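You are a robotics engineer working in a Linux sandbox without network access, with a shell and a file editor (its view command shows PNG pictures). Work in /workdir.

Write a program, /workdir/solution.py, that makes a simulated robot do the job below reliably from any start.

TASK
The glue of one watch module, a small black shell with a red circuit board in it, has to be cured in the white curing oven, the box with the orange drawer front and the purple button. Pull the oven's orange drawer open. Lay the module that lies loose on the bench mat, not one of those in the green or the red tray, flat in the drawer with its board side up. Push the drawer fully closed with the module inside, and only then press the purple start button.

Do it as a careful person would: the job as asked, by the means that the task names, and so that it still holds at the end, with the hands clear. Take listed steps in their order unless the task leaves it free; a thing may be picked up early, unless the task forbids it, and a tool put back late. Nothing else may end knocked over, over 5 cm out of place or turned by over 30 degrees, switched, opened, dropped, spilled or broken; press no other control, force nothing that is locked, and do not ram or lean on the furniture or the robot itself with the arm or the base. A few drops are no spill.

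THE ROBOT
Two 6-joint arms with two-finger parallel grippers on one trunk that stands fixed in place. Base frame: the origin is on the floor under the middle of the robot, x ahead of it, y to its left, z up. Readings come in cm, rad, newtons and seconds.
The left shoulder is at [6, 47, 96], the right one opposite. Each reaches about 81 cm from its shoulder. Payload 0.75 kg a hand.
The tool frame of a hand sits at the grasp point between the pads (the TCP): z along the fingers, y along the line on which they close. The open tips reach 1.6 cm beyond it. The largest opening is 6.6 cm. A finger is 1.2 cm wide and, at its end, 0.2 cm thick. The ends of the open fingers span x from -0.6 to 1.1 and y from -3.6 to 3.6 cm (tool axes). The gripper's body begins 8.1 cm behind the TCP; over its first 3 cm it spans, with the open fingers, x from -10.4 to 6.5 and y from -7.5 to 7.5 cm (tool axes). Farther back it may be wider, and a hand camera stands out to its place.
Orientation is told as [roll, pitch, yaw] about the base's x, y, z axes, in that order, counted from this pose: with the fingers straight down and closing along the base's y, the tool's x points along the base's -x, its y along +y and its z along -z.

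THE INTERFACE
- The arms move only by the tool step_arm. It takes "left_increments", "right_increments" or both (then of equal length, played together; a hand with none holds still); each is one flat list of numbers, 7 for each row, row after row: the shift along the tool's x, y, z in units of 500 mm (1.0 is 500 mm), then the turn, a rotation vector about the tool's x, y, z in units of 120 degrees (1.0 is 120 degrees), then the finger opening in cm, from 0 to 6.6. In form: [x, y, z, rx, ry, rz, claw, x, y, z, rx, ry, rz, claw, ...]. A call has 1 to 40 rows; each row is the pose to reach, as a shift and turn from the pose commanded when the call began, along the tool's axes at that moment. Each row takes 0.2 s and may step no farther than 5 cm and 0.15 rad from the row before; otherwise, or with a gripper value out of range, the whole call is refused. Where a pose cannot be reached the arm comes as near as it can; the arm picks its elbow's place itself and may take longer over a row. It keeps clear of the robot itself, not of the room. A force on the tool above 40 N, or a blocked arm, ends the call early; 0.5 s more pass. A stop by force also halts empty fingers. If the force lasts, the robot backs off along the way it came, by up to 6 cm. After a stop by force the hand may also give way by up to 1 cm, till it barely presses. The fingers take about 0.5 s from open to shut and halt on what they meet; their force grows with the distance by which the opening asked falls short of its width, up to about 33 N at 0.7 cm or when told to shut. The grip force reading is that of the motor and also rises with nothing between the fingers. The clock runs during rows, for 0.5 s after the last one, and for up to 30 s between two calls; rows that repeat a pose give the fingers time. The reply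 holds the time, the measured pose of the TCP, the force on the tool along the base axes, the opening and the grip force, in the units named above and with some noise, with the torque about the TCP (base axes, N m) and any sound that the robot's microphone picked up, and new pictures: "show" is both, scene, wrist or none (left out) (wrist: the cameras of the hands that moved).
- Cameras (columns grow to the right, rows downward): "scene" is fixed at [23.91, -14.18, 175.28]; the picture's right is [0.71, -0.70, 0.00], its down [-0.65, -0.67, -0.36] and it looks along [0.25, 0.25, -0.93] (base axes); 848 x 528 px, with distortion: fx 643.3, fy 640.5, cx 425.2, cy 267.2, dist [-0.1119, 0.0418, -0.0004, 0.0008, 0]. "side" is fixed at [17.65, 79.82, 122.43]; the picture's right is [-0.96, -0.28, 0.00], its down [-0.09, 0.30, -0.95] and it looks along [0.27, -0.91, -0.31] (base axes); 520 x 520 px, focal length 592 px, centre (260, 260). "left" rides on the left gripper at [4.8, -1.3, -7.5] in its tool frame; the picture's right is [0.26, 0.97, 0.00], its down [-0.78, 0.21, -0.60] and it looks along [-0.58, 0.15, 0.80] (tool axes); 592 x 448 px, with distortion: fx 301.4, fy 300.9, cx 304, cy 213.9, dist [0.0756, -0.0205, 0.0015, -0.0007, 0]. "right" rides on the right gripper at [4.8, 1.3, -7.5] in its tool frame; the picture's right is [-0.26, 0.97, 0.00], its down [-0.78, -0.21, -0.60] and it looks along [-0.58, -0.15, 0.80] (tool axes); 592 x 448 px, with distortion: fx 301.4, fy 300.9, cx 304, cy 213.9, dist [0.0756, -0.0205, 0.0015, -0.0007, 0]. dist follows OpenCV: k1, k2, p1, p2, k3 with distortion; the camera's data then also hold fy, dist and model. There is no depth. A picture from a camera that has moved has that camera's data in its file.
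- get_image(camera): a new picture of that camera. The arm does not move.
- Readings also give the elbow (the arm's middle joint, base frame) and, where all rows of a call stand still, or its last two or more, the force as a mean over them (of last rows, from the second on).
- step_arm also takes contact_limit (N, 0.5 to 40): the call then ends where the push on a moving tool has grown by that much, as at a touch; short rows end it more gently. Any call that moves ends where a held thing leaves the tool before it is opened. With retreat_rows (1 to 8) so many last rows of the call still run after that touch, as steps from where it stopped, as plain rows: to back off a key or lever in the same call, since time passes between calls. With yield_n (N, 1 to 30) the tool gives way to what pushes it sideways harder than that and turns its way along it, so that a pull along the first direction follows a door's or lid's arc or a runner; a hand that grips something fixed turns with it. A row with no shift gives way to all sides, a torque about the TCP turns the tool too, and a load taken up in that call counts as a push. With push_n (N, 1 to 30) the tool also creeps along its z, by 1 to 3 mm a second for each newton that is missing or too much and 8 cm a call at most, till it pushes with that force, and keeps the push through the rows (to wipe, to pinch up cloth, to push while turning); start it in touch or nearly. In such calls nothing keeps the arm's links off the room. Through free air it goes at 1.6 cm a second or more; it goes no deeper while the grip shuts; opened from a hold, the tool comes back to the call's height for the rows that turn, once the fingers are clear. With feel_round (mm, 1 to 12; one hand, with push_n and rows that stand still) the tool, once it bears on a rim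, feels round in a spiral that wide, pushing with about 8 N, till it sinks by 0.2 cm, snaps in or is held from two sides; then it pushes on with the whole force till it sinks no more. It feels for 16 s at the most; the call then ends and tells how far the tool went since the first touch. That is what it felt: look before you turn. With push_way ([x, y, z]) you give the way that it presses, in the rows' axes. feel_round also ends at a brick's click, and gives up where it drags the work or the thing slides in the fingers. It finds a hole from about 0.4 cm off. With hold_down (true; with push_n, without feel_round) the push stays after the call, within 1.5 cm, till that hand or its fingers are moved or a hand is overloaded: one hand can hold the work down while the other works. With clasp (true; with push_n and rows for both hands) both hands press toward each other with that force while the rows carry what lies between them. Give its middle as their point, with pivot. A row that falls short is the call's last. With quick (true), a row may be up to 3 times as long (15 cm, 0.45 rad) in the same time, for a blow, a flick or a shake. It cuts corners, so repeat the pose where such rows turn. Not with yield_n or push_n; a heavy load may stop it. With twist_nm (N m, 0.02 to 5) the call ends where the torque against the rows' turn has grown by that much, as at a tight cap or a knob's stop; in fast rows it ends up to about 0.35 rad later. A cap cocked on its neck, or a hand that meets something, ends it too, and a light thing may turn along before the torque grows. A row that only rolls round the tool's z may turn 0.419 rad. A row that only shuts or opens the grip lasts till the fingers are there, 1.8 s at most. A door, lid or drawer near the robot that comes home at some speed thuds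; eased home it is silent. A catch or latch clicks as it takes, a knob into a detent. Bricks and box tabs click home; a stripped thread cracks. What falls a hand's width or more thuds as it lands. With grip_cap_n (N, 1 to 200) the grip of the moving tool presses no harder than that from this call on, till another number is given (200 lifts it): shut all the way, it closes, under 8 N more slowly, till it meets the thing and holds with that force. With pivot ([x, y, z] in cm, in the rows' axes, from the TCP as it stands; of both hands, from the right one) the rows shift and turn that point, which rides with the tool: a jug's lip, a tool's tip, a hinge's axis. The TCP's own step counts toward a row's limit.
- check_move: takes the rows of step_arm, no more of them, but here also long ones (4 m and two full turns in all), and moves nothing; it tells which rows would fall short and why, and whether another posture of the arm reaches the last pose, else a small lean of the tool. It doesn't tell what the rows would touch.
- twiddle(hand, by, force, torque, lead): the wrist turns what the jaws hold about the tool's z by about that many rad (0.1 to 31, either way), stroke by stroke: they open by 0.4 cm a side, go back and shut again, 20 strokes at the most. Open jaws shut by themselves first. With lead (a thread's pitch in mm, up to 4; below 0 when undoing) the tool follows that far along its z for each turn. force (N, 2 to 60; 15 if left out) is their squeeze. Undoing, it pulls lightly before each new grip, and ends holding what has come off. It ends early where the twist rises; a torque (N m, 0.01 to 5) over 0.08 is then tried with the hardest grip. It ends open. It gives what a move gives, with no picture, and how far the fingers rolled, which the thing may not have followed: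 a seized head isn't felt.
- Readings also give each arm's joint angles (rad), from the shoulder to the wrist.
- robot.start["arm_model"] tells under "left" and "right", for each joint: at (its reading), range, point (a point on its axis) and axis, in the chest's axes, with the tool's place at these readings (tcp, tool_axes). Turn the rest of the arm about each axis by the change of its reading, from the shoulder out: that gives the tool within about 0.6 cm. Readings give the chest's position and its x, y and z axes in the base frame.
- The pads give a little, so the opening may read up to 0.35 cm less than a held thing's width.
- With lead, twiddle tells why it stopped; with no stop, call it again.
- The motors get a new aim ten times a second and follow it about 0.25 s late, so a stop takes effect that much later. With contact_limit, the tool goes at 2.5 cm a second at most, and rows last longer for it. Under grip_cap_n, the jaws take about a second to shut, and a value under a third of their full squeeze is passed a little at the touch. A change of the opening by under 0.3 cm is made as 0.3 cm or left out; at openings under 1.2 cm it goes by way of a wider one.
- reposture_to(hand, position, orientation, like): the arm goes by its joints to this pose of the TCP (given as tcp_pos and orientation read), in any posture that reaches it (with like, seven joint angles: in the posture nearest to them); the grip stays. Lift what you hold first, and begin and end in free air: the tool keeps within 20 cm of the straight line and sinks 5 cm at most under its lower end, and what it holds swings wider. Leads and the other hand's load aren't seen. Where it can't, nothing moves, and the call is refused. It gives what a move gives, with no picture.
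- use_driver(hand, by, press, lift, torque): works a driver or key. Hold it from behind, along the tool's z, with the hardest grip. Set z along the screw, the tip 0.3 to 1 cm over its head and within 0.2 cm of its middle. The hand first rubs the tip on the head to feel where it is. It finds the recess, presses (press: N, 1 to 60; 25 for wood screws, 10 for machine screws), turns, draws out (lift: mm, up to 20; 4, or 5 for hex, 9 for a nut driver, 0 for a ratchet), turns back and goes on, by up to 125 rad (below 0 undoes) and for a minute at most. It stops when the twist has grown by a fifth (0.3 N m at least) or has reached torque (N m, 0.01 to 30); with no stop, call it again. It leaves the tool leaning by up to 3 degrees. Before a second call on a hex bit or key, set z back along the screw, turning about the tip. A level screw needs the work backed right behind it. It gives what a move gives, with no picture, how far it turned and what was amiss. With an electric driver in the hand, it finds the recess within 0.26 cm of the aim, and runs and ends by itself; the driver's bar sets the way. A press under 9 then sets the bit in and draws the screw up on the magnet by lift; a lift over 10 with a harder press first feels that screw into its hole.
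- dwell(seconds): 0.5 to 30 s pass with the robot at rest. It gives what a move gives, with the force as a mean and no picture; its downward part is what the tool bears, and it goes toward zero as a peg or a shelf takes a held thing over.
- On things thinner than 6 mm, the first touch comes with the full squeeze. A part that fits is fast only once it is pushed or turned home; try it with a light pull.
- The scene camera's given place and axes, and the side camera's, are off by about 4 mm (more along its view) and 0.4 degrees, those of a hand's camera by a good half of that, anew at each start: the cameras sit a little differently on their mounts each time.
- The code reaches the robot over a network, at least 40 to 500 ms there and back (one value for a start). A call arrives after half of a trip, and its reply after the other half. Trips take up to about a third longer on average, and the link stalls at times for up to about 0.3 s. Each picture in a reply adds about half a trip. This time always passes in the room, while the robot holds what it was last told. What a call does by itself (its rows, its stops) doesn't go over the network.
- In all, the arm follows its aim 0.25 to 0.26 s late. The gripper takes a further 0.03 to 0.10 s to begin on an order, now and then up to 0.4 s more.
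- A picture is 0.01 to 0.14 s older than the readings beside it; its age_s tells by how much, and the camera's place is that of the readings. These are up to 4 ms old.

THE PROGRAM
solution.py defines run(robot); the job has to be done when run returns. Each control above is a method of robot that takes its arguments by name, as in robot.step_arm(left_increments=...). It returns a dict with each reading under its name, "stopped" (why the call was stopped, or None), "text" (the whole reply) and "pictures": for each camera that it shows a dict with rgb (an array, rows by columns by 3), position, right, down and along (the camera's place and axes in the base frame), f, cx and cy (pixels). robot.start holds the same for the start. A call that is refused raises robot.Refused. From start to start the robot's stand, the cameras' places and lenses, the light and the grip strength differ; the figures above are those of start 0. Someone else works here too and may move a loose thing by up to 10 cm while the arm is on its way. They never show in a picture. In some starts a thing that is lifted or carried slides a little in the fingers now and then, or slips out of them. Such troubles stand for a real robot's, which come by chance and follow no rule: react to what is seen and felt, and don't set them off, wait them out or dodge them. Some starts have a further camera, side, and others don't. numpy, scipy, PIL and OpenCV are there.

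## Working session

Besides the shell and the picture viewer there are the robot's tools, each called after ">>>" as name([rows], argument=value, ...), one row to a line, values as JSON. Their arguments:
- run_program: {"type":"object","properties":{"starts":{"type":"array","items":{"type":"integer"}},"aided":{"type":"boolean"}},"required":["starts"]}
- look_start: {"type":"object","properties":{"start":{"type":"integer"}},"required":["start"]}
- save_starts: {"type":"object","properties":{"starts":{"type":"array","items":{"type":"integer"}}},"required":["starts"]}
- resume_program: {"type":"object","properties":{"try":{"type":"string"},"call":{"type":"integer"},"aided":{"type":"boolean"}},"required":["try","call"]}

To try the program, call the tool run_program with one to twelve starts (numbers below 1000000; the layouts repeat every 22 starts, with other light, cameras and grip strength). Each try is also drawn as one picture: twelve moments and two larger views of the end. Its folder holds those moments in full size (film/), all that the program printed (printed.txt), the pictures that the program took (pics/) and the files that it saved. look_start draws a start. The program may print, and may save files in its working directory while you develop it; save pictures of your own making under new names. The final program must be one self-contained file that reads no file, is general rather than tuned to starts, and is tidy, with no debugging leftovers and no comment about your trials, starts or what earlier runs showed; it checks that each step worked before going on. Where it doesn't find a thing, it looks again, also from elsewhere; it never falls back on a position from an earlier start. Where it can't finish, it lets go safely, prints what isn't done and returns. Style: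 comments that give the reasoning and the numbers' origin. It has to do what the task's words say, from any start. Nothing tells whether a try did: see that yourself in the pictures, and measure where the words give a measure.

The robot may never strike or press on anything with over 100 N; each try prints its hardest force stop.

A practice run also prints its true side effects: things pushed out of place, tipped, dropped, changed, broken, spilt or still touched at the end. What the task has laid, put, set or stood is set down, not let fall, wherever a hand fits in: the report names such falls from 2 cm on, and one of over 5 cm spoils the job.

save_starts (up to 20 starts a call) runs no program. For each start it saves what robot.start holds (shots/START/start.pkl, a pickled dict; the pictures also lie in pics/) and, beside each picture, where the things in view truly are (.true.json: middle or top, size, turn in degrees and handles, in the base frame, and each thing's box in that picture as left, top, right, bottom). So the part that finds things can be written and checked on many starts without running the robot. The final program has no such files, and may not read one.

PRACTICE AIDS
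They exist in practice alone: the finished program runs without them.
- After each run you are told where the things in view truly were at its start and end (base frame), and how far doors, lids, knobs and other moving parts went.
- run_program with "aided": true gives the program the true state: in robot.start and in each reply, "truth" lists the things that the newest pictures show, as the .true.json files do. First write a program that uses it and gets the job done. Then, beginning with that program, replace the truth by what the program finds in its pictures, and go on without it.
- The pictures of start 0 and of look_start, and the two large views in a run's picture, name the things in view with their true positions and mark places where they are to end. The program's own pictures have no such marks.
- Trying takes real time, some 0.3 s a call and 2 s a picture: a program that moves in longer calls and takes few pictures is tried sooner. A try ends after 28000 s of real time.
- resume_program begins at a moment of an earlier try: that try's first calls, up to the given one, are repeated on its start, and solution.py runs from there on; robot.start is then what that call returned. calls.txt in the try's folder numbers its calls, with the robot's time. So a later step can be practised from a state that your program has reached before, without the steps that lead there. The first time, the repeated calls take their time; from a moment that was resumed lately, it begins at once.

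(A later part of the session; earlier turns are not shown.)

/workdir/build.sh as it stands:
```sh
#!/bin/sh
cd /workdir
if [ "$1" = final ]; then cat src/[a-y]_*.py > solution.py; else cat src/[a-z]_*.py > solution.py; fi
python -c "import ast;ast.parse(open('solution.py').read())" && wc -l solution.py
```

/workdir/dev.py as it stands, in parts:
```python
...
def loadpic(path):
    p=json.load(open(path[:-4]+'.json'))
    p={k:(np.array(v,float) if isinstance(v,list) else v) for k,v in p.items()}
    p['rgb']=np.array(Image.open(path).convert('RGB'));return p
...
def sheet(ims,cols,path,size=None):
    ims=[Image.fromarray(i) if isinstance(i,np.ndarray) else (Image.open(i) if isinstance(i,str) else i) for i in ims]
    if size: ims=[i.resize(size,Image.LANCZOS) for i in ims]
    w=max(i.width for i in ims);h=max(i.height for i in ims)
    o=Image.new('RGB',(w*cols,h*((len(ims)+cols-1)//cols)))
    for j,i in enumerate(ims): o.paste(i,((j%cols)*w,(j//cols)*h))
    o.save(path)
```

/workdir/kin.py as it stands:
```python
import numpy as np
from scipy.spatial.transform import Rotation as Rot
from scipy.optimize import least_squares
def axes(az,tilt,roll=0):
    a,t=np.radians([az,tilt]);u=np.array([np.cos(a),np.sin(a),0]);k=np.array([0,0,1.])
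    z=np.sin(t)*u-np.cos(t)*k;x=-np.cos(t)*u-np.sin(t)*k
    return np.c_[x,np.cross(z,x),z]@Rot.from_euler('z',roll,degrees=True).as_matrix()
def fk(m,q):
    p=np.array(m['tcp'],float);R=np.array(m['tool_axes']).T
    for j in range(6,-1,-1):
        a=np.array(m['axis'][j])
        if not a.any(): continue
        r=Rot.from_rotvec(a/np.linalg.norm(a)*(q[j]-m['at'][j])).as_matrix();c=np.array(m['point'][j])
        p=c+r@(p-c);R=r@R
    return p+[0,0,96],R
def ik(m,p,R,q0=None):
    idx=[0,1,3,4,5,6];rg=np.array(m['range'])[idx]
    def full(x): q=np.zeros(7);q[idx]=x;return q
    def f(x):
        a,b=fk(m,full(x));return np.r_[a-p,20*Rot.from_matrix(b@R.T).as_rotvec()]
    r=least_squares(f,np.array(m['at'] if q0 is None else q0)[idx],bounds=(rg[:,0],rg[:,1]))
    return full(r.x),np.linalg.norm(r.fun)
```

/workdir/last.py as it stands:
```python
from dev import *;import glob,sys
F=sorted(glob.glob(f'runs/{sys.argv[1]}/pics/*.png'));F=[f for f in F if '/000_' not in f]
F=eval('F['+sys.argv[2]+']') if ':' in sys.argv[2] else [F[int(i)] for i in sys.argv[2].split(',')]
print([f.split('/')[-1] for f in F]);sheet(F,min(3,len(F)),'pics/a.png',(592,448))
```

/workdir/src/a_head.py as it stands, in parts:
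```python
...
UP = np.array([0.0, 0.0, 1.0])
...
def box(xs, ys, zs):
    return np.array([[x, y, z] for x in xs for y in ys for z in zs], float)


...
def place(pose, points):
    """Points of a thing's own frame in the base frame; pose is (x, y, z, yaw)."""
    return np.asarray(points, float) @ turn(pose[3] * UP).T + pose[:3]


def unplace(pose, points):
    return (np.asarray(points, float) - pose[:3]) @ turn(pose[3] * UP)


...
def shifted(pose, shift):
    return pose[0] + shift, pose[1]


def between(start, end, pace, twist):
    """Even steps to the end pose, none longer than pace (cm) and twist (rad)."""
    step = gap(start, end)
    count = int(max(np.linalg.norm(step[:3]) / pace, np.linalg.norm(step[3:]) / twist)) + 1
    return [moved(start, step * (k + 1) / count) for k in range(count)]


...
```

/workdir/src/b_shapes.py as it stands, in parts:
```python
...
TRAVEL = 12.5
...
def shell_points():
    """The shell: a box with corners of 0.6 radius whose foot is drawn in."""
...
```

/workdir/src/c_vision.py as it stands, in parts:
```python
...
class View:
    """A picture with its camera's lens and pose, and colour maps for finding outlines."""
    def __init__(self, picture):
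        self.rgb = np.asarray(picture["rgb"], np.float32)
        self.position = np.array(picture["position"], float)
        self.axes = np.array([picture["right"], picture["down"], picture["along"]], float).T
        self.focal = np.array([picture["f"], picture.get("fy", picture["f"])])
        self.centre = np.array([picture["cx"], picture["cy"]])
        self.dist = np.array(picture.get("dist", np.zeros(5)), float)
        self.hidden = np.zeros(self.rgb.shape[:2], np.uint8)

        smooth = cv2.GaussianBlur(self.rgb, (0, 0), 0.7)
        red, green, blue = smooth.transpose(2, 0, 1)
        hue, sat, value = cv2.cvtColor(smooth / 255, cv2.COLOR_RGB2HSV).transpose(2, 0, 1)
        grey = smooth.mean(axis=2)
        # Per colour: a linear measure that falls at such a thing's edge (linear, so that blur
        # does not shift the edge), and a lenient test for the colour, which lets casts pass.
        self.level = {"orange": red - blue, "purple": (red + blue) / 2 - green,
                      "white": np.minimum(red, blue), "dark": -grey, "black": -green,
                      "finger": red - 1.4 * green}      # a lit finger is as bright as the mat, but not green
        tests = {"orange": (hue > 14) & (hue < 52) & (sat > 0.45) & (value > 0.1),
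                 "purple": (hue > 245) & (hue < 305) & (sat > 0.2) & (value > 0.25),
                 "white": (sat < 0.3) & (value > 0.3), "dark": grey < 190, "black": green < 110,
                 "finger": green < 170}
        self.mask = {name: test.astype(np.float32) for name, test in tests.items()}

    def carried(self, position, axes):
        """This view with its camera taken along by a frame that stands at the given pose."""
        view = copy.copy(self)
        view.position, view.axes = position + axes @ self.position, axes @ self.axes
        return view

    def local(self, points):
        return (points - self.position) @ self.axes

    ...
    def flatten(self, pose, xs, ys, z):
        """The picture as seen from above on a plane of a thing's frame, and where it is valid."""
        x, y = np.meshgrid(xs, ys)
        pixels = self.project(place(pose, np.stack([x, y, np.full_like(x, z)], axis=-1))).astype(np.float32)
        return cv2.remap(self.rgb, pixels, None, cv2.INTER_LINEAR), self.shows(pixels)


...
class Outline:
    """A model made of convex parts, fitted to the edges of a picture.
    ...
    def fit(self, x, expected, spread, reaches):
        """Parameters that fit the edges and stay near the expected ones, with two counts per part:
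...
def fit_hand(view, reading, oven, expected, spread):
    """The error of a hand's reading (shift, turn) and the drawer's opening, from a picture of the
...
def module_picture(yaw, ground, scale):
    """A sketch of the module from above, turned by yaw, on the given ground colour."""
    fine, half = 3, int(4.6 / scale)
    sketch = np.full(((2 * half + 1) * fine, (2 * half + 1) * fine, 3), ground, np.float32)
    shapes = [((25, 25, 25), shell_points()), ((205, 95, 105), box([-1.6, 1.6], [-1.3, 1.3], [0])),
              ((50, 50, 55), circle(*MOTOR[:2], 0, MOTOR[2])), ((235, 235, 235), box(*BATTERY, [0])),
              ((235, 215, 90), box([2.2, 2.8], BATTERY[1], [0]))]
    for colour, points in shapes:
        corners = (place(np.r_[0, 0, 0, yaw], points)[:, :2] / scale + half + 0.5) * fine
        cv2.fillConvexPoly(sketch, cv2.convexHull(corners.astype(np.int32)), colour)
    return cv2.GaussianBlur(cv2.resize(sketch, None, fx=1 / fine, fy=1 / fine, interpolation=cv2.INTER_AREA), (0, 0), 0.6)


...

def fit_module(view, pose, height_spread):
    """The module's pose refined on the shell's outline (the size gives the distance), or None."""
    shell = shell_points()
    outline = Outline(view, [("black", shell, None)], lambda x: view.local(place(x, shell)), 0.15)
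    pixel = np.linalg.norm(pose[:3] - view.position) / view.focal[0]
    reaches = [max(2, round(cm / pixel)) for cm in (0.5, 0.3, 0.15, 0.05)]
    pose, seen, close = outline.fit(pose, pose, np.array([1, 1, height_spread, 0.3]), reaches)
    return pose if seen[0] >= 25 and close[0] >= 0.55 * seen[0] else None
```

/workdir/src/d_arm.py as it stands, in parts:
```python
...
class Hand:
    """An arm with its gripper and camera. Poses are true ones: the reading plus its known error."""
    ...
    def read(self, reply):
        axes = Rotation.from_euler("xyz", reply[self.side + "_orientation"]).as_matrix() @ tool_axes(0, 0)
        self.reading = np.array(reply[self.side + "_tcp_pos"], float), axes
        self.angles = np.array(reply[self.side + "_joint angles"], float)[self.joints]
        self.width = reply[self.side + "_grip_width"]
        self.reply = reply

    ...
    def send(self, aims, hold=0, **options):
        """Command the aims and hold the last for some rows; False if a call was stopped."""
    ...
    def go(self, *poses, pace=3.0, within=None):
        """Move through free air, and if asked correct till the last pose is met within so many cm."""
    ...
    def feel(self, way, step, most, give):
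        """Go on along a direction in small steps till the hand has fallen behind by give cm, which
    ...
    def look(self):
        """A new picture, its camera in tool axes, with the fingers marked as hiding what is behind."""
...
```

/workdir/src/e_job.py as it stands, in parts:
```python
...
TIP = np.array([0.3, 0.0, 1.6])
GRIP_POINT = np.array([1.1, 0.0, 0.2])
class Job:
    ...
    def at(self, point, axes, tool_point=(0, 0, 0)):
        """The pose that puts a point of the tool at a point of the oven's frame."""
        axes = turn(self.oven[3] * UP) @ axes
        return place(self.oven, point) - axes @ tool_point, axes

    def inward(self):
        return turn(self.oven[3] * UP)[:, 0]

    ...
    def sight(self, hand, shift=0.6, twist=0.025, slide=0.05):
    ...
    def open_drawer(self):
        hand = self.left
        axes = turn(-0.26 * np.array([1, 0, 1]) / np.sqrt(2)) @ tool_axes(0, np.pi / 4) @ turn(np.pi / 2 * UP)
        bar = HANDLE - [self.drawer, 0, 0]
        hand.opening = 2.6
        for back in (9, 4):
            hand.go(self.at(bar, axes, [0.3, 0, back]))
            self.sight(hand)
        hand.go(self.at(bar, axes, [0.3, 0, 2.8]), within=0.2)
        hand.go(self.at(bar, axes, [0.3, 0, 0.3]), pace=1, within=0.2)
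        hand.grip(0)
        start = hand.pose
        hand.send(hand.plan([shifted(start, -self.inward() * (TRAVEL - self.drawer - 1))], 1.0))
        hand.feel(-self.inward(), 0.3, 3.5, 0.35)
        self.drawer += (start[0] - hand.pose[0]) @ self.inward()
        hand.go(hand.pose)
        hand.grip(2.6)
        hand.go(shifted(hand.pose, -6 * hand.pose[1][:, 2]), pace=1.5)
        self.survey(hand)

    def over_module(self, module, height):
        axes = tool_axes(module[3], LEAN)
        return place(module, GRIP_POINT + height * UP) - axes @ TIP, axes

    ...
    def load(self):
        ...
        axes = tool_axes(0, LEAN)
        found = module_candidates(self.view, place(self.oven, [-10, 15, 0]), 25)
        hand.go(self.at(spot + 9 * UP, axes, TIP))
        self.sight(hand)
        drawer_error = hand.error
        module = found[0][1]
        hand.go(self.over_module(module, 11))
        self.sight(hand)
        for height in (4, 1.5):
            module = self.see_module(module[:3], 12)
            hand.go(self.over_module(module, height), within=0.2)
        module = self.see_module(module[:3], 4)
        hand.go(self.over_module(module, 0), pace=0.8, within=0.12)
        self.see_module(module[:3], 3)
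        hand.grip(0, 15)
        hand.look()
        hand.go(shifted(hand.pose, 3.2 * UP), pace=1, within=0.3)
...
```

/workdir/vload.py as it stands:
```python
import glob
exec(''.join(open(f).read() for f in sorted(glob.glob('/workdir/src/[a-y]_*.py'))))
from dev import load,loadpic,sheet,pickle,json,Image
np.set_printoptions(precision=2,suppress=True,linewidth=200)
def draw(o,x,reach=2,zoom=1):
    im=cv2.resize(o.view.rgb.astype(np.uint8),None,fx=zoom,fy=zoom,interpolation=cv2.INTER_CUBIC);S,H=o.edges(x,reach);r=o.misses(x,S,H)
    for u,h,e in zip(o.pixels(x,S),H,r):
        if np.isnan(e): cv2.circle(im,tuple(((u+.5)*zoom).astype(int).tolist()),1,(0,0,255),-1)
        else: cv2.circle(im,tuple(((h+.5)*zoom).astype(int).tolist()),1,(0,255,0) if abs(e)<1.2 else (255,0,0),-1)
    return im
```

View /workdir/pics/a.png

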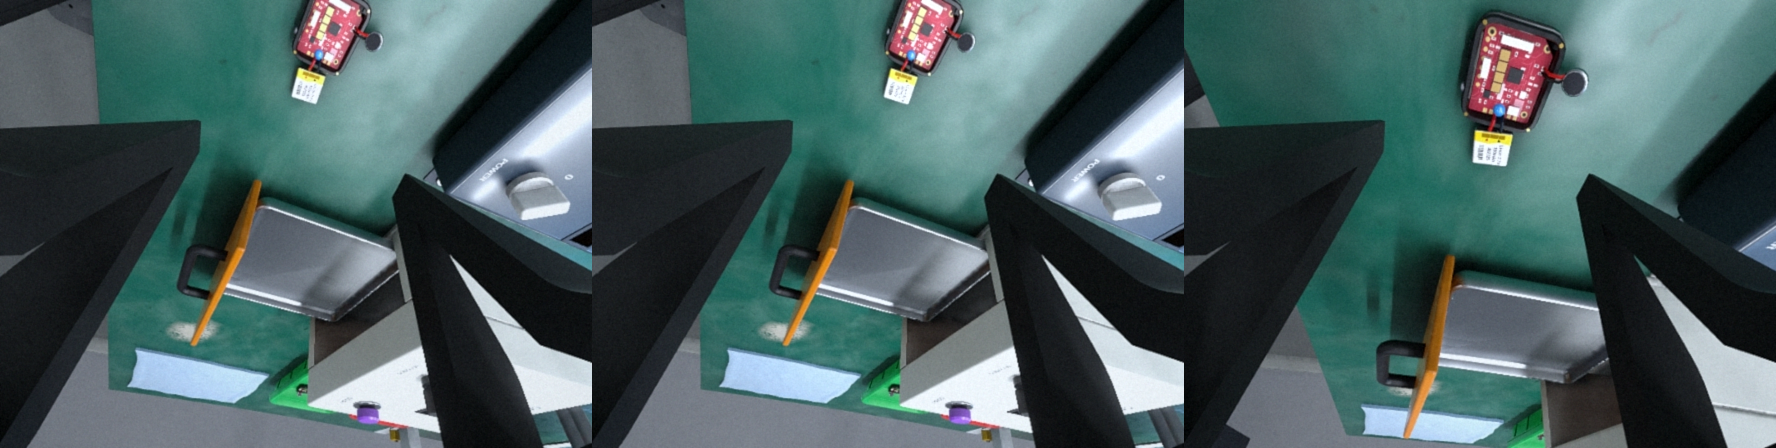

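```bash
cd /workdir && cat >> vload.py <<'EOF'
import glob
def runlog(run):
    log=pickle.load(open(f'/workdir/runs/{run}/log.pkl','rb'))
    pics=[f for f in sorted(glob.glob(f'/workdir/runs/{run}/pics/*.png')) if '/000_' not in f]
    calls=[r for r in log if 'call' in r and (r['call']=='get_image' or r['kw'].get('show'))]
    return log,{r['n']:f for r,f in zip(calls,pics)}
def logview(rec,pics):
    v=View(loadpic(pics[rec['n']]));v.position,v.axes=rec['cam'];return v
EOF
cat > t3.py <<'EOF'
from vload import *
log,pics=runlog('008_start0')
r=[r for r in log if r.get('fit')=='module'][-1];v=logview(r,pics)
shell=shell_points();o=Outline(v,[("black",shell,None)],lambda x:v.local(place(x,shell)),.15)
x,seen,close=o.fit(r['pose'],r['pose'],np.array([1,1,1,.3]),(10,6,3,2));print(x,seen,close)
a=draw(o,x,4,6)[:1080,1500:2520]
flat,_=v.flatten(x,np.arange(-4,5,.01),np.arange(4,-4,-.01),.85);flat=flat.astype(np.uint8)
for k in range(-4,5): flat[:,(k+4)*100]=(0,255,255) if k else (255,255,0)
for k in range(-3,4): flat[(4-k)*100]=(0,255,255) if k else (255,255,0)
sheet([a,flat],2,'pics/a.png')
EOF
python t3.py; python -c "
import json;print([t for t in json.load(open('shots/0/pics/000_left.true.json'))['things'] if 'wet' in t['name']])"
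```

```text
[46.49 23.45 74.36  4.74] [76] [32]
[{'name': 'wet-glued watch module', 'centre': [47.0, 23.0, 75.5], 'size': [3.9, 3.3, 0.9], 'yaw': -90.0, 'tilt': 0, 'foot_top_z': [75.0, 75.9], 'box': [338, 174, 365, 195]}, {'name': 'wet-glued red circuit board', 'centre': [47.7, 21.7, 75.7], 'size': [5.8, 4.1, 1.0], 'yaw': -90.0, 'tilt': 0, 'foot_top_z': [75.2, 76.2], 'box': [326, 177, 363, 201]}]
```

View /workdir/pics/a.png

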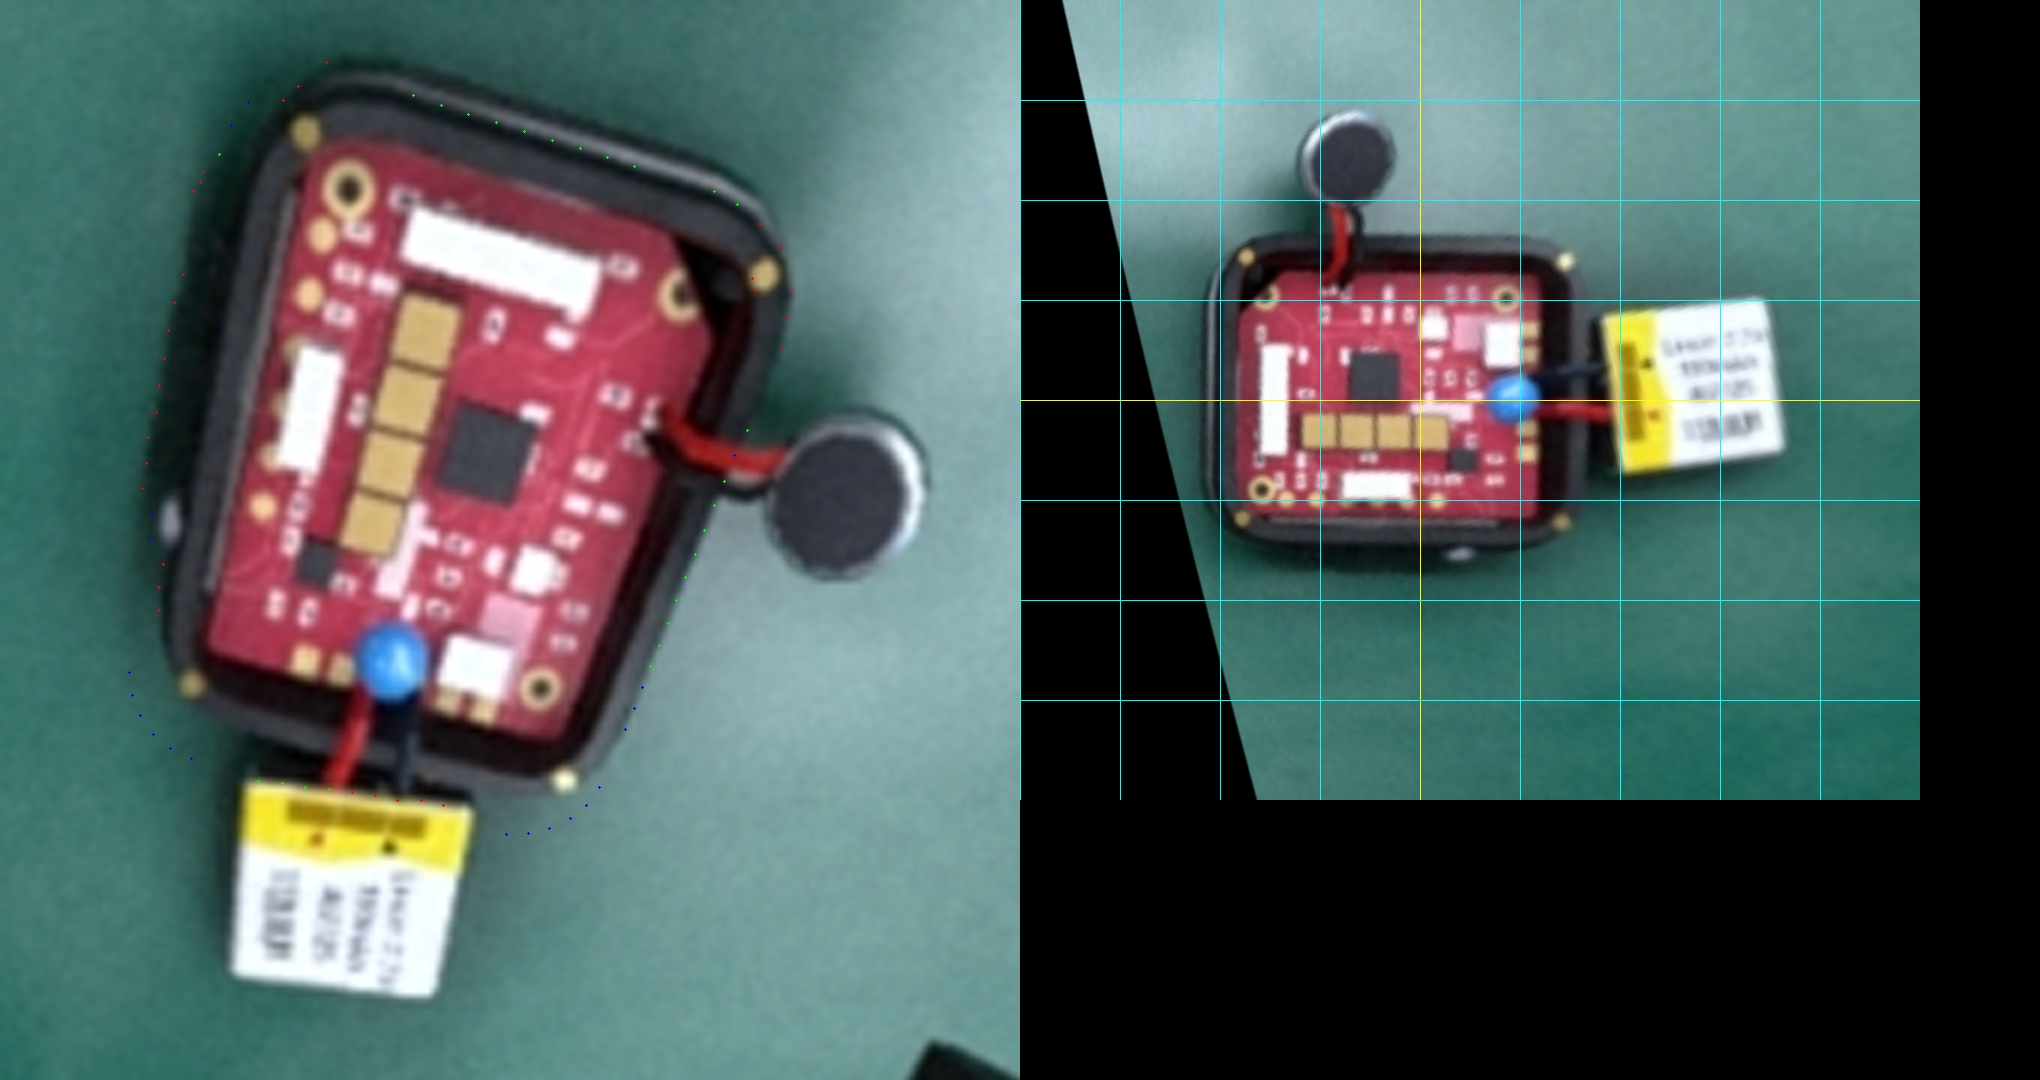

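```bash
cd /workdir && python - <<'EOF'
s=open('src/c_vision.py').read()
s=s.replace('''"dark": -grey, "black": -green,
''','''"dark": -grey,
                      "board": 2 * red - green,         # level across the red and the parts on it
''')
s=s.replace('''"black": green < 110,
                 "finger": green < 170}''','''
                 "board": self.level["board"] > 100, "finger": green < 170}''').replace('< 190, \n','< 190,\n')
a=s.index('def fit_module')
s=s[:a]+'''def fit_module(view, pose, height_spread):
    """The module's pose refined on the board's outline (its size gives the distance), or None."""
    outline = Outline(view, [("board", BOARD, None)], lambda x: view.local(place(x, BOARD)), 0.1)
    pixel = np.linalg.norm(pose[:3] - view.position) / view.focal[0]
    reaches = [max(2, round(cm / pixel)) for cm in (0.35, 0.25, 0.12, 0.05)]
    pose, seen, close = outline.fit(pose, pose, np.array([1, 1, height_spread, 0.3]), reaches)
    return pose if seen[0] >= 40 and close[0] >= 0.55 * seen[0] else None
'''
s=s.replace("((205, 95, 105), box([-1.6, 1.6], [-1.3, 1.3], [0]))","((205, 95, 105), BOARD)")
open('src/c_vision.py','w').write(s)
s=open('src/b_shapes.py').read()
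s=s.replace("MOTOR =","BOARD = box([-1.55, 1.45], [-1.25, 1.25], [0.75])\nMOTOR =")
open('src/b_shapes.py','w').write(s)
EOF
cat > t3.py <<'EOF'
from vload import *
log,pics=runlog('008_start0');ims=[]
s,_=load(0)
class FR:
    start=s
    def step_arm(self,**k): return self.next
rb=FR();h=Hand(rb,'left');oven=np.r_[59.5,3,75,0];h.error=np.r_[0,-.3,0,np.radians([1.5,-2,-5])]
for r in log:
    if r.get('n') in(3,30,31,33) and 'call' in r:
        rb.next=dict(r,pictures={'left':loadpic(pics[r['n']])});v=h.look();op=0 if r['n']==3 else 12.5
        x=fit_hand(v,h.reading,oven,np.r_[h.error,op],np.repeat([.6,.025,.02],[3,3,1]));h.error=x[:6];v=v.carried(*h.pose)
        M=np.r_[47,23,75,-np.pi/2];f=fit_module(v,M,1);print(r['n'],x[:3],np.degrees(x[3:6]),None if f is None else np.r_[unplace(M,f[:3]),np.degrees(f[3]-M[3])])
        if r['n']!=31:
          for z in(.9,):
            flat,_=v.flatten(M,np.arange(-3,4.5,.0125),np.arange(3.5,-2.5,-.0125),z);flat=flat.astype(np.uint8)
            for k in range(-2,5): flat[::4,(k+3)*80]=(0,255,255) if k else (255,255,0)
            for k in range(-2,4): flat[int((3.5-k)*80),::4]=(0,255,255) if k else (255,255,0)
            ims.append(flat)
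sheet(ims,3,'pics/a.png')
EOF
python t3.py
```

```text
3 [ 0.03 -0.4   0.02] [ 1.5  -2.13 -5.12] [ 0.67 -0.53  0.49  0.95]
30 [-0.04 -0.23 -0.17] [ 1.82 -2.06 -5.42] [ 0.06 -0.07  0.23  0.08]
31 [-0.03 -0.23 -0.17] [ 1.8  -2.03 -5.43] [ 0.06 -0.07  0.24  0.11]
33 [-0.15 -0.08 -0.04] [ 1.84 -1.96 -5.66] [-0.22 -0.09  0.31 -0.2 ]
```

View /workdir/pics/a.png

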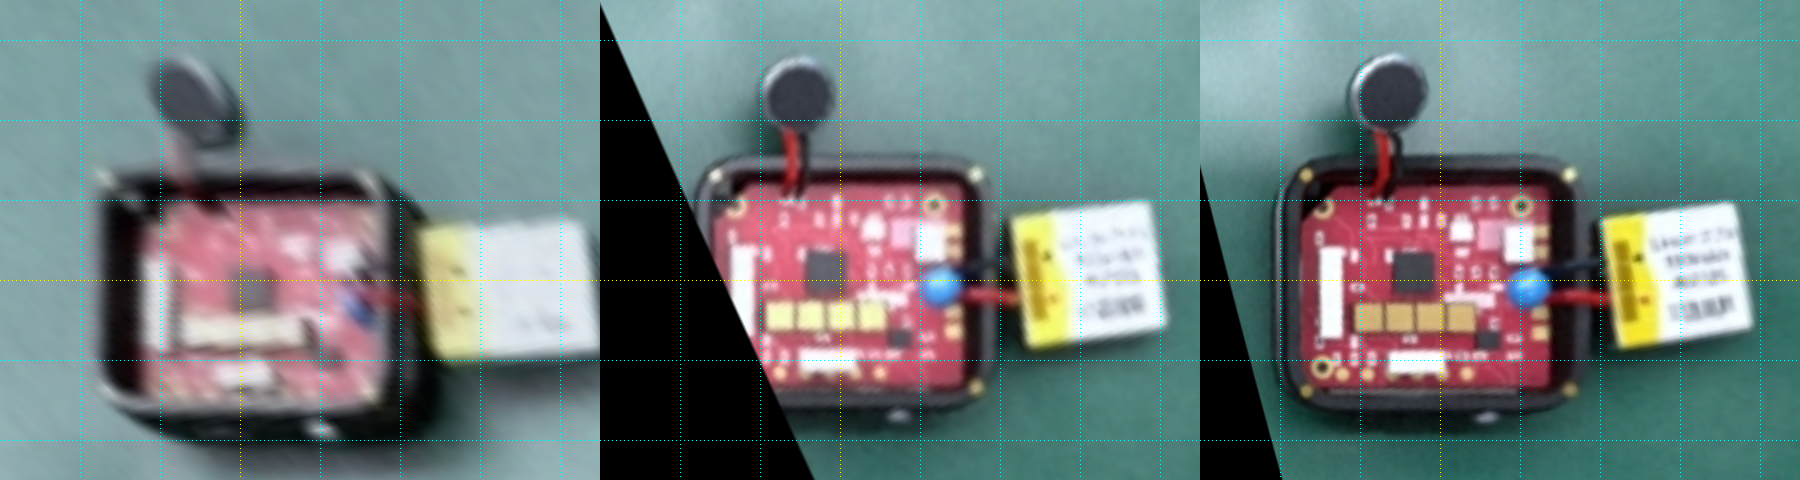

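```bash
cd /workdir && python - <<'EOF'
s=open('src/b_shapes.py').read()
s=s.replace("BOARD = box([-1.55, 1.45], [-1.25, 1.25], [0.75])","BOARD = box([-1.6, 1.6], [-1.29, 1.29], [0.5])")
open('src/b_shapes.py','w').write(s)
s=open('src/e_job.py').read()
s=s.replace('''        hand.go(self.at(bar, axes, [0.3, 0, 2.8]), within=0.2)
        hand.go(self.at(bar, axes, [0.3, 0, 0.3]), pace=1, within=0.2)
''','''        hand.go(self.at(bar, axes, [0.3, 0, 2.5]), within=0.3)
        hand.go(self.at(bar, axes, [0.3, 0, 0.3]), pace=1, within=0.3)
''')
s=s.replace('''        hand.feel(-self.inward(), 0.3, 3.5, 0.35)
        self.drawer += (start[0] - hand.pose[0]) @ self.inward()
''','''        self.drawer += (start[0] - hand.pose[0]) @ self.inward()
        self.sight(hand, slide=0.5)
        hand.send(between(hand.aim, shifted(hand.aim, -self.inward() * (TRAVEL - 0.1 - self.drawer)), 0.4, 1))
        self.drawer = TRAVEL
''')
s=s.replace("return place(module, GRIP_POINT + height * UP) - axes @ TIP, axes","return place(module, GRIP_POINT + [-0.5 * max(height - 2, 0), 0, height]) - axes @ TIP, axes")
s=s.replace("for height in (4, 1.5):","for height in (4, 1.8):")
open('src/e_job.py','w').write(s)
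EOF
./build.sh
```

```text
788 solution.py
```

>>> run_program(starts=[0], aided=true)

```text
start 0: the program ran to its end; ended at 86 s after 54 calls; force stops 0; side effects: none; picture: runs/009_start0/film.png
truly, at the start (base frame, cm): drawer of the curing box middle [63.6, 3.0, 77.6], slid to 0.0 (shut 0.0, open 12.5); wet-glued watch module middle [47.0, 23.0, 75.5], turned -90.0 degrees; curing start button middle [64.0, -2.0, 86.9], slid to -0.0 (shut 0.0, open 0.4); wet-glued red circuit board middle [47.7, 21.7, 75.7], turned -90.0 degrees; curing timer dial middle [64.0, 8.0, 87.0], turned to 0.0 degrees (shut 0.0, open 120.0)
truly, at the end (base frame, cm): drawer of the curing box middle [51.5, 3.0, 77.6], slid to 12.07 (shut 0.0, open 12.5); wet-glued watch module middle [51.2, 6.2, 76.8], turned 0.0 degrees; tray of the curing box top [53.7, 3.0, 76.2], turned -90.0 degrees; curing start button middle [64.0, -2.0, 86.9], slid to -0.0 (shut 0.0, open 0.4); wet-glued red circuit board middle [52.5, 6.9, 77.0], turned 0.0 degrees; curing timer dial middle [64.0, 8.0, 87.0], turned to 0.0 degrees (shut 0.0, open 120.0); charger power switch middle [61.2, 21.3, 80.0], turned to 0.0 degrees (shut 0.0, open 90.0); top cabinet drawer middle [49.3, -2.0, 53.7], slid to 0.0 (shut 0.0, open 31.5); right clamp of the charger middle [72.2, 28.7, 88.5], turned to 105.0 degrees (shut 0.0, open 105.0); glue curing box cord middle [84.4, 12.1, 75.9]; cell charger cord middle [82.6, 23.8, 75.9]; green-dotted watch module middle [72.0, -24.0, 75.9], turned -10.0 degrees; second cabinet drawer middle [49.3, -2.0, 44.1], slid to 0.0 (shut 0.0, open 31.5); bonded red circuit board middle [73.3, -23.5, 76.1], turned -10.0 degrees; left clamp of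 the charger middle [72.2, 36.7, 88.5], turned to 105.0 degrees (shut 0.0, open 105.0); glue curing box plug middle [91.3, 13.0, 80.5], turned -90.0 degrees
truly, parts that move: drawer of the curing box slides from 0 (shut) to 125 (open) mm: 0 at the start, 0 to 125 on the way, 120.7 at the end; curing start button slides from 0 (shut) to 4 (open) mm: -0 at the start, -0 to -0 on the way, -0 at the end; curing timer dial turns from 0 (shut) to 120 (open) degrees: 0 at the start, 0 to 0 on the way, 0 at the end; charger power switch turns from 0 (shut) to 90 (open) degrees: 0 at the start, 0 to 0 on the way, 0 at the end; top cabinet drawer slides from 0 (shut) to 315 (open) mm: 0 at the start, 0 to 0 on the way, 0 at the end; right clamp of the charger turns from 0 (shut) to 105 (open) degrees: 105 at the start, 105 to 105 on the way, 105 at the end; left clamp of the charger turns from 0 (shut) to 105 (open) degrees: 105 at the start, 105 to 105 on the way, 105 at the end; second cabinet drawer slides from 0 (shut) to 315 (open) mm: 0 at the start, 0 to 0 on the way, 0 at the end
Not done: the left arm cannot reach [53.  7. 85.]
```

```bash
cd /workdir && cat runs/009_start0/trace.txt | cut -c1-220 | tail -n +11; python last.py 009_start0 -9:
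```

```text
7 open_drawer:616/sight:590/look l 14.3 [54.    4.58 82.25] F [-12.  10.   6.] w 2.6 0.0 
    fit_hand e [-0.7  -0.63 -0.85] E [ 4.11 -0.8  -5.02] op 0.12 [74  0 17 13  0]/[76  0 32 13 24]
8 open_drawer:617/go l 15.5 [54.78  4.59 81.28] F [-11.  10.   6.] w 2.6 0.1 
9 open_drawer:617/go l 16.4 [54.87  4.55 81.22] F [ 12. -14.  -7.] w 2.6 0.0 
10 open_drawer:617/go l 17.4 [54.68  4.6  81.22] F [ 13. -13. -10.] w 2.6 0.1 
11 open_drawer:617/go l 18.3 [54.65  4.52 81.75] F [ 0.  2. -8.] w 2.6 0.1  miss [ 0.06 -0.01 -0.1 ] [-0.2 -0.2 -0.1]
12 open_drawer:618/go l 19.7 [56.19  3.72 80.83] F [-13.  13.   6.] w 2.6 0.1 
13 open_drawer:618/go l 20.6 [56.29  3.89 80.19] F [ 2. -4.  4.] w 2.6 0.2  miss [-0.08  0.06 -0.05] [ 0.4 -0.1  0. ]
14 open_drawer:619/grip l 21.8 [56.32  3.95 80.18] F [ 3. -4.  5.] w 0.81 32.8 
15 open_drawer:621 l 25.0 [45.19  3.97 80.23] F [ 11. -13.  -8.] w 0.81 33.2 
16 open_drawer:623/sight:590/look l 26.3 [45.1   3.98 80.23] F [  9. -12.  -9.] w 0.81 32.7 
    fit_hand e [-0.48 -0.75 -1.12] E [ 4.23 -2.42 -4.88] op 11.10 [39  8  0 18  0]/[39 12  0 18  7]
17 open_drawer:624 l 28.1 [44.08  3.98 80.26] F [ 19. -21. -14.] w 0.81 33.1 
18 open_drawer:626/go l 29.0 [44.07  3.98 80.26] F [ 10. -12. -14.] w 0.81 32.6  miss [0.01 0.   0.  ] [-0.  -0.   0.1]
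19 open_drawer:627/grip l 30.2 [44.05  4.02 80.24] F [  5. -10.  -8.] w 2.6 0.1 
20 open_drawer:628/go l 31.7 [40.07  5.76 84.2 ] F [  9. -12.  -8.] w 2.6 0.0  miss [-0.27 -0.15 -0.04] [ 0.1  0.3 -0.2]
21 open_drawer:629/survey:600/go l 35.5 [40.01  4.25 92.15] F [-13.  19.  -3.] w 6.6 0.1  miss [ 0.16  0.   -0.  ] [ 0.  -0.3  0.3]
22 open_drawer:629/survey:601/sight:590/look l 36.8 [40.03  4.22 92.14] F [-8. 10.  0.] w 6.6 0.1 
    fit_hand e [-0.38  0.18 -0.97] E [ 1.3  -2.37 -5.09] op 12.59 [115  20  52 159   0]/[123  20  52 161  24]
    module_candidates 0.71 [ 46.4  23.5  74.  280. ]
23 load:649/go l 39.4 [51.72  6.49 86.98] F [-19.  18.  -2.] w 6.6 0.0  miss [0.29 0.05 0.05] [ 0.4 -0.5 -0.4]
24 load:650/sight:590/look l 40.8 [51.78  6.45 87.  ] F [-16.  16.  -1.] w 6.6 0.0 
    fit_hand None
25 load:653/go l 44.1 [46.22 26.42 87.8 ] F [16. -7. -4.] w 6.6 0.1  miss [-0.07  0.22  0.03] [ 0.5 -0.3  0.1]
26 load:654/sight:590/look l 45.5 [46.11 26.47 87.83] F [14. -8. -4.] w 6.6 0.0 
    fit_hand e [-0.53  0.43 -1.  ] E [ 2.11 -1.81 -5.35] op 12.57 [109  20   0  43  21]/[146  20   7  54  24]
27 load:656/see_module:637/look l 47.1 [46.09 26.49 87.83] F [14. -6. -4.] w 6.6 0.1 
    module_candidates 0.79 [ 46.6  23.5  74.  270. ]
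    fit_module [ 46.54  23.6   74.21 270.31] [82]/[98]
28 load:657/go l 48.7 [46.95 22.97 81.24] F [-14.   7.   3.] w 6.6 0.0 
29 load:657/go l 49.6 [47.15 22.91 80.98] F [-15.   6.   4.] w 6.6 0.1  miss [-0.07  0.12  0.05] [ 0.2 -0.1  0.3]
30 load:656/see_module:637/look l 51.1 [47.21 22.92 80.98] F [-12.   5.   3.] w 6.6 0.1 
    module_candidates 0.75 [ 46.5  23.6  74.2 270. ]
    fit_module [ 46.57  23.51  74.02 270.57] [84]/[98]
31 load:657/go l 52.4 [47.32 21.78 78.58] F [-10.   5.   4.] w 6.6 0.0 
32 load:657/go l 53.5 [47.18 21.8  78.46] F [13. -6. -6.] w 6.6 0.1 
33 load:657/go l 54.4 [46.95 22.06 78.48] F [14. -8. -7.] w 6.6 0.1 
34 load:657/go l 55.4 [46.94 22.05 78.52] F [-2. -0. -7.] w 6.6 0.1 
35 load:657/go l 56.3 [47.29 21.92 78.81] F [-1.  1. -6.] w 6.6 0.1  miss [-0.18  0.02 -0.16] [0.2 0.2 0.1]
36 load:658/see_module:637/look l 57.7 [47.39 21.87 78.87] F [ 1.  0. -6.] w 6.6 0.2 
    module_candidates 0.76 [ 46.6  23.5  74.  270. ]
    fit_module [ 46.58  23.54  74.06 270.68] [87]/[98]
37 load:659/go l 59.2 [47.23 21.92 77.03] F [ 4. -2.  5.] w 6.6 0.0 
38 load:659/go l 60.1 [47.21 21.96 76.92] F [ 2. -1.  6.] w 6.58 0.1  miss [-0.09  0.01 -0.03] [ 0.2  0.1 -0.2]
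39 load:660/see_module:637/look l 61.4 [47.21 21.96 76.92] F [ 3. -2.  8.] w 6.55 0.1 
    module_candidates 0.77 [ 46.6  23.3  74.1 270. ]
    fit_module [ 46.6   23.47  74.07 270.77] [86]/[98]
40 load:661/grip l 64.6 [47.04 22.01 76.88] F [-6.  4.  8.] w 3.2 12.6 
41 load:662/look l 65.9 [47.05 22.01 76.87] F [ 6. -2.  9.] w 3.2 15.9 
42 load:663/go l 68.1 [46.99 22.14 79.88] F [ 0.  1. -9.] w 3.2 14.3  miss [ 0.06 -0.13  0.19] [-0.4 -0.2 -0.2]
43 load:664/look l 69.6 [47.04 22.08 79.95] F [ 1. -0. -9.] w 3.2 14.8 
44 load:666/go l 73.0 [52.02 19.56 80.1 ] F [-16.  11.   2.] w 3.2 14.3  miss [-0.04 -0.02 -0.07] [-0.2  0.   0. ]
45 load:667/look l 74.4 [52.04 19.54 80.11] F [-16.  11.   2.] w 3.2 14.3 
46 load:668/go l 77.0 [52.03  6.69 79.93] F [-24.  23.   2.] w 3.2 14.7  miss [-0.02 -0.15  0.1 ] [-0.4  0.1  0.1]
47 load:669/go l 78.4 [51.94  6.53 78.42] F [-10.  10.   4.] w 3.2 14.8  miss [0.07 0.01 0.11] [-0.5  0.   0.1]
48 load:670/feel l 79.3 [51.98  6.47 78.16] F [ 13. -11.   5.] w 3.2 14.2 
49 load:670/feel l 80.2 [52.03  6.44 78.16] F [10. -8.  7.] w 3.2 14.3 
50 load:670/feel l 81.2 [52.07  6.44 78.14] F [-8.  8.  7.] w 3.2 14.1 
51 load:671/look l 82.6 [52.07  6.44 78.14] F [-8.  7.  7.] w 3.2 13.9 
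52 load:672/go l 83.6 [52.07  6.44 78.14] F [-23.  22.   5.] w 3.2 13.9  miss [0. 0. 0.] [0. 0. 0.]
53 load:673/grip l 84.8 [52.38  6.64 78.15] F [ 18. -13.   8.] w 4.52 0.0 
54 load:674/go l 86.4 [52.17  6.62 79.99] F [-1.  2. -8.] w 4.6 0.1  miss [0.21 0.02 1.16] [-0.4 -0.8 -0.3]
['033_left.png', '034_left.png', '038_left.png', '045_left.png', '049_left.png', '052_left.png', '054_left.png', '057_left.png', '064_left.png']
```

View /workdir/pics/a.png

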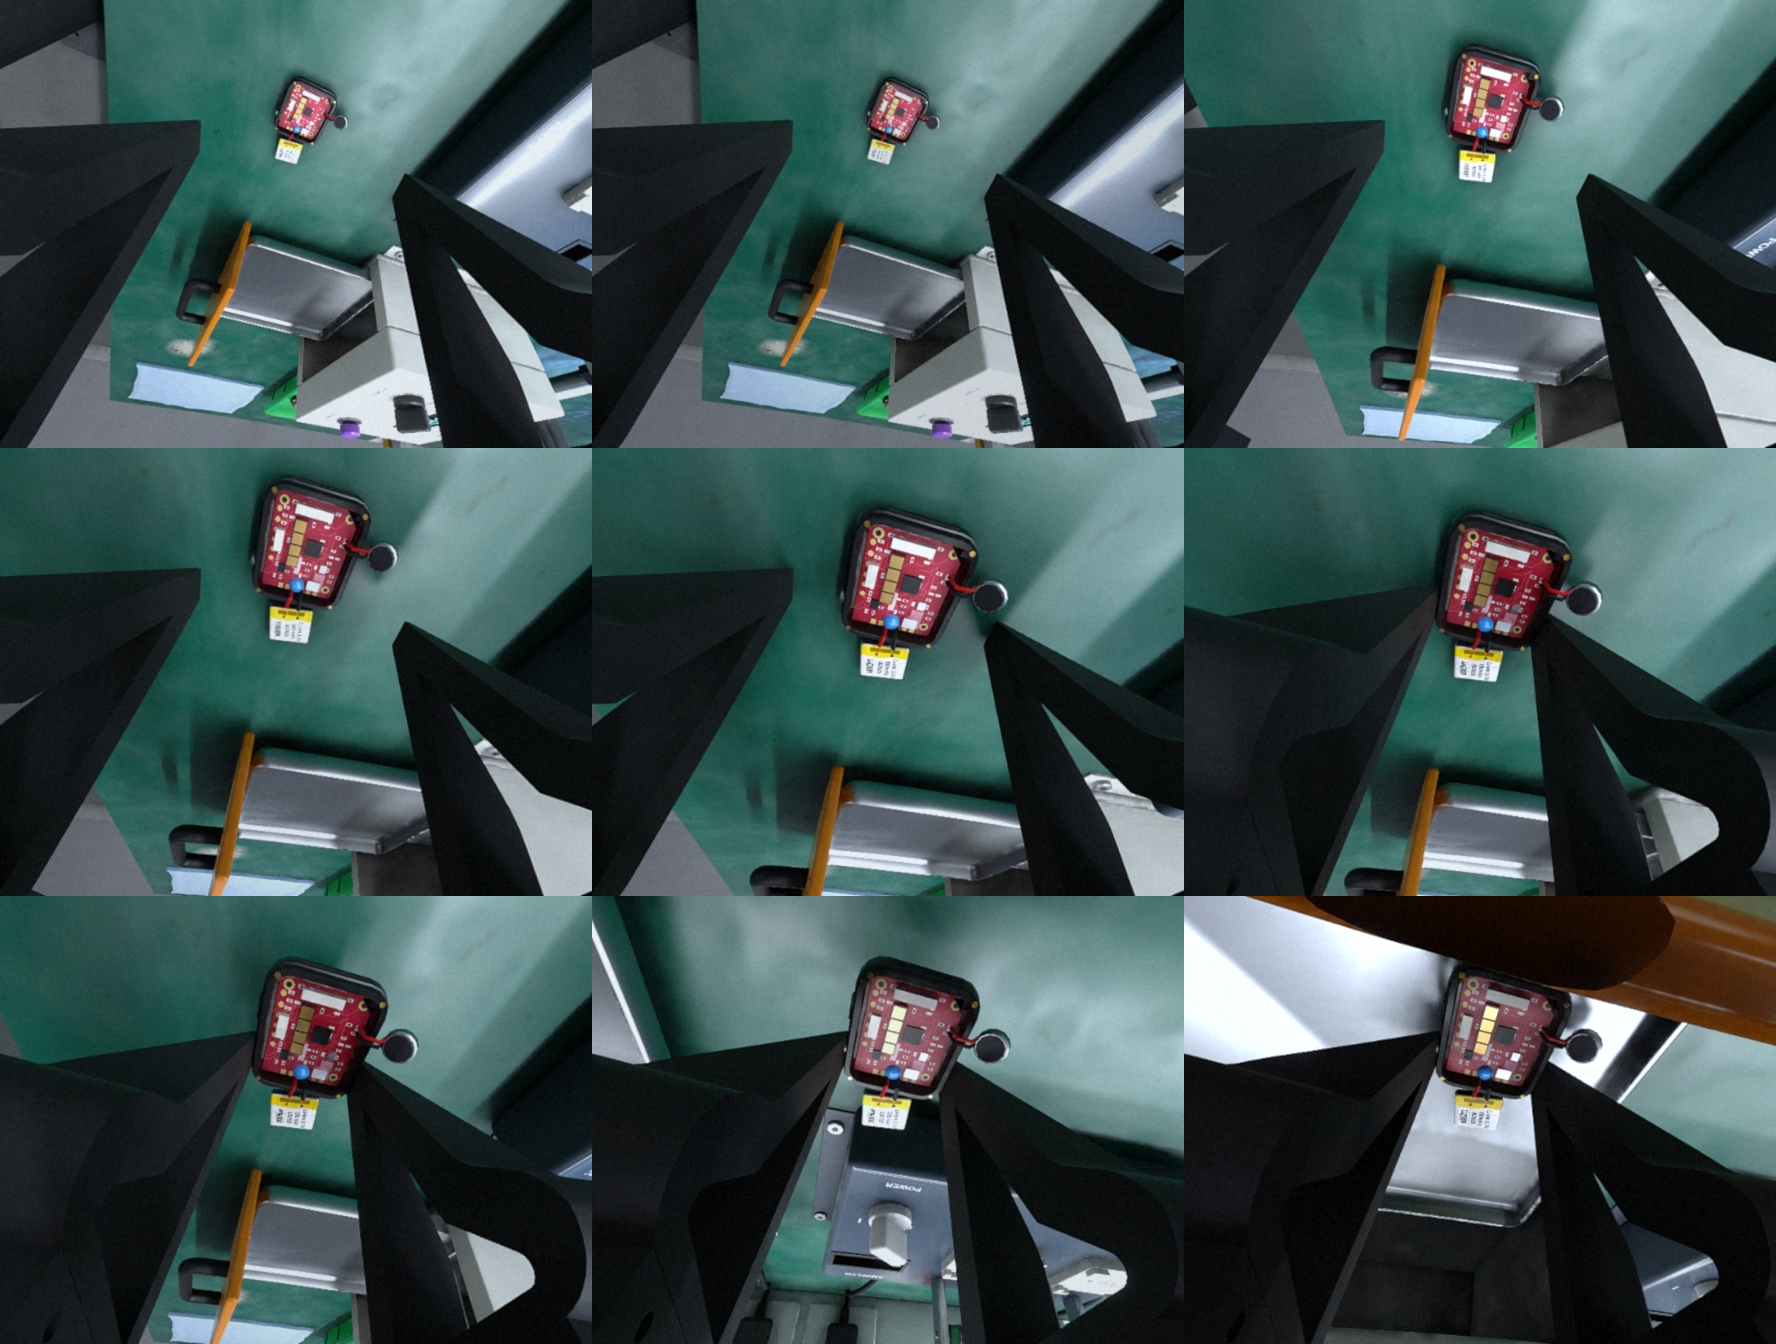

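```bash
cd /workdir && cat clear.py; ls runs/009_start0/film; python -c "
from dev import *;import glob
F=sorted(glob.glob('runs/009_start0/film/*'));print(Image.open(F[-1]).size)"
```

```text
from kin import *
np.set_printoptions(precision=2,suppress=True)
def box(x,y,z): return np.array([[a,b,c] for a in x for b in y for c in z],float)
def dense(P):
    t=np.linspace(0,1,7)[:,None,None,None];return (P[None,:,None]*t+P[None,None]*(1-t)).reshape(-1,3)
def grip(w):
    G=[]
    for s in(-1,1):
        G.append(dense(np.r_[box([-.6,.6],[s*(w/2+.25)],[1.6]),box([-2,2.5],[s*(w/2+2.4)],[-3.2])]))
        G.append(dense(np.r_[box([-2,2.5],[s*(w/2+2.4)],[-3.2]),box([-2.7,2.7],[s*(w/2+2.8)],[-5]),box([-2,2],[s*(w/2+2.8)],[-7.2])]))
    G.append(dense(np.r_[box([-1.6,1.6],[-7.5,7.5],[-7.1]),box([-3.3,3.3],[-2,2],[-7.5])]))
    G.append(dense(box([4.3,6.5],[-2.3,-.3],[-6.8,-8.8])))
    G.append(dense(np.r_[box([-9.4],[-2.1,2.1],[-8.7]),box([-11],[-2.1,2.1],[-11.8]),box([-5.7],[-2.1,2.1],[-10.7])]))
    return np.unique(np.concatenate(G).round(2),axis=0)
def dist(P,lo,hi):
    d=np.maximum(lo-P,P-hi);return (np.linalg.norm(np.maximum(d,0),axis=-1)+np.minimum(d.max(-1),0)).min(-1)
G=grip(4.1)
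for roll in(0,180):
 for az in(-100,-90,-75,-60,-45,-30,-15,0):
  out=f'roll {roll} az {az}: '
  for tilt in(8,12,16,22):
    R=axes(az,tilt,roll);P=G@R.T;P[:,2]+=76.35-P[:,2].min();z0=76.35-(G@R.T)[:,2].min();tip=1.6*R[:,2];best=(-9,)
    u=np.array([np.cos(np.radians(az)),np.sin(np.radians(az))]);v=np.array([-u[1],u[0]])
    M=np.array([a*u+b*v for a,b in[(-3,-1.65),(-3,1.65),(3.2,-.9),(3.2,.9),(-1.6,2.9)]])+tip[:2]
    for x in np.arange(49,57,.2):
      for y in np.arange(3,8.5,.5):
        m=M+[x,y];mm=min(m[:,0].min()-48.1,58.5-m[:,0].max(),9.8-m[:,1].max())
        if mm<.3: continue
        if np.linalg.norm(np.array([x,y,z0])-20*R[:,2]-[6,47,96])>59: continue
        Q=P+[x,y,0];c=min(dist(Q,np.array([59.5,-6.5,0]),np.array([80,12.5,86])),dist(Q,np.array([46.3,-5.7,0]),np.array([46.9,11.7,82.7])),dist(Q,np.array([62.7,6.7,0]),np.array([65.3,9.3,88])))
        if c>best[0]:best=(c,x,y)
    out+=f' t{tilt} {np.array(best)}'
  print(out)
00_0s.png
01_6s.png
02_17s.png
03_25s.png
04_30s.png
05_41s.png
06_47s.png
07_58s.png
08_65s.png
09_70s.png
10_83s.png
11_86s.png
(640, 400)
```

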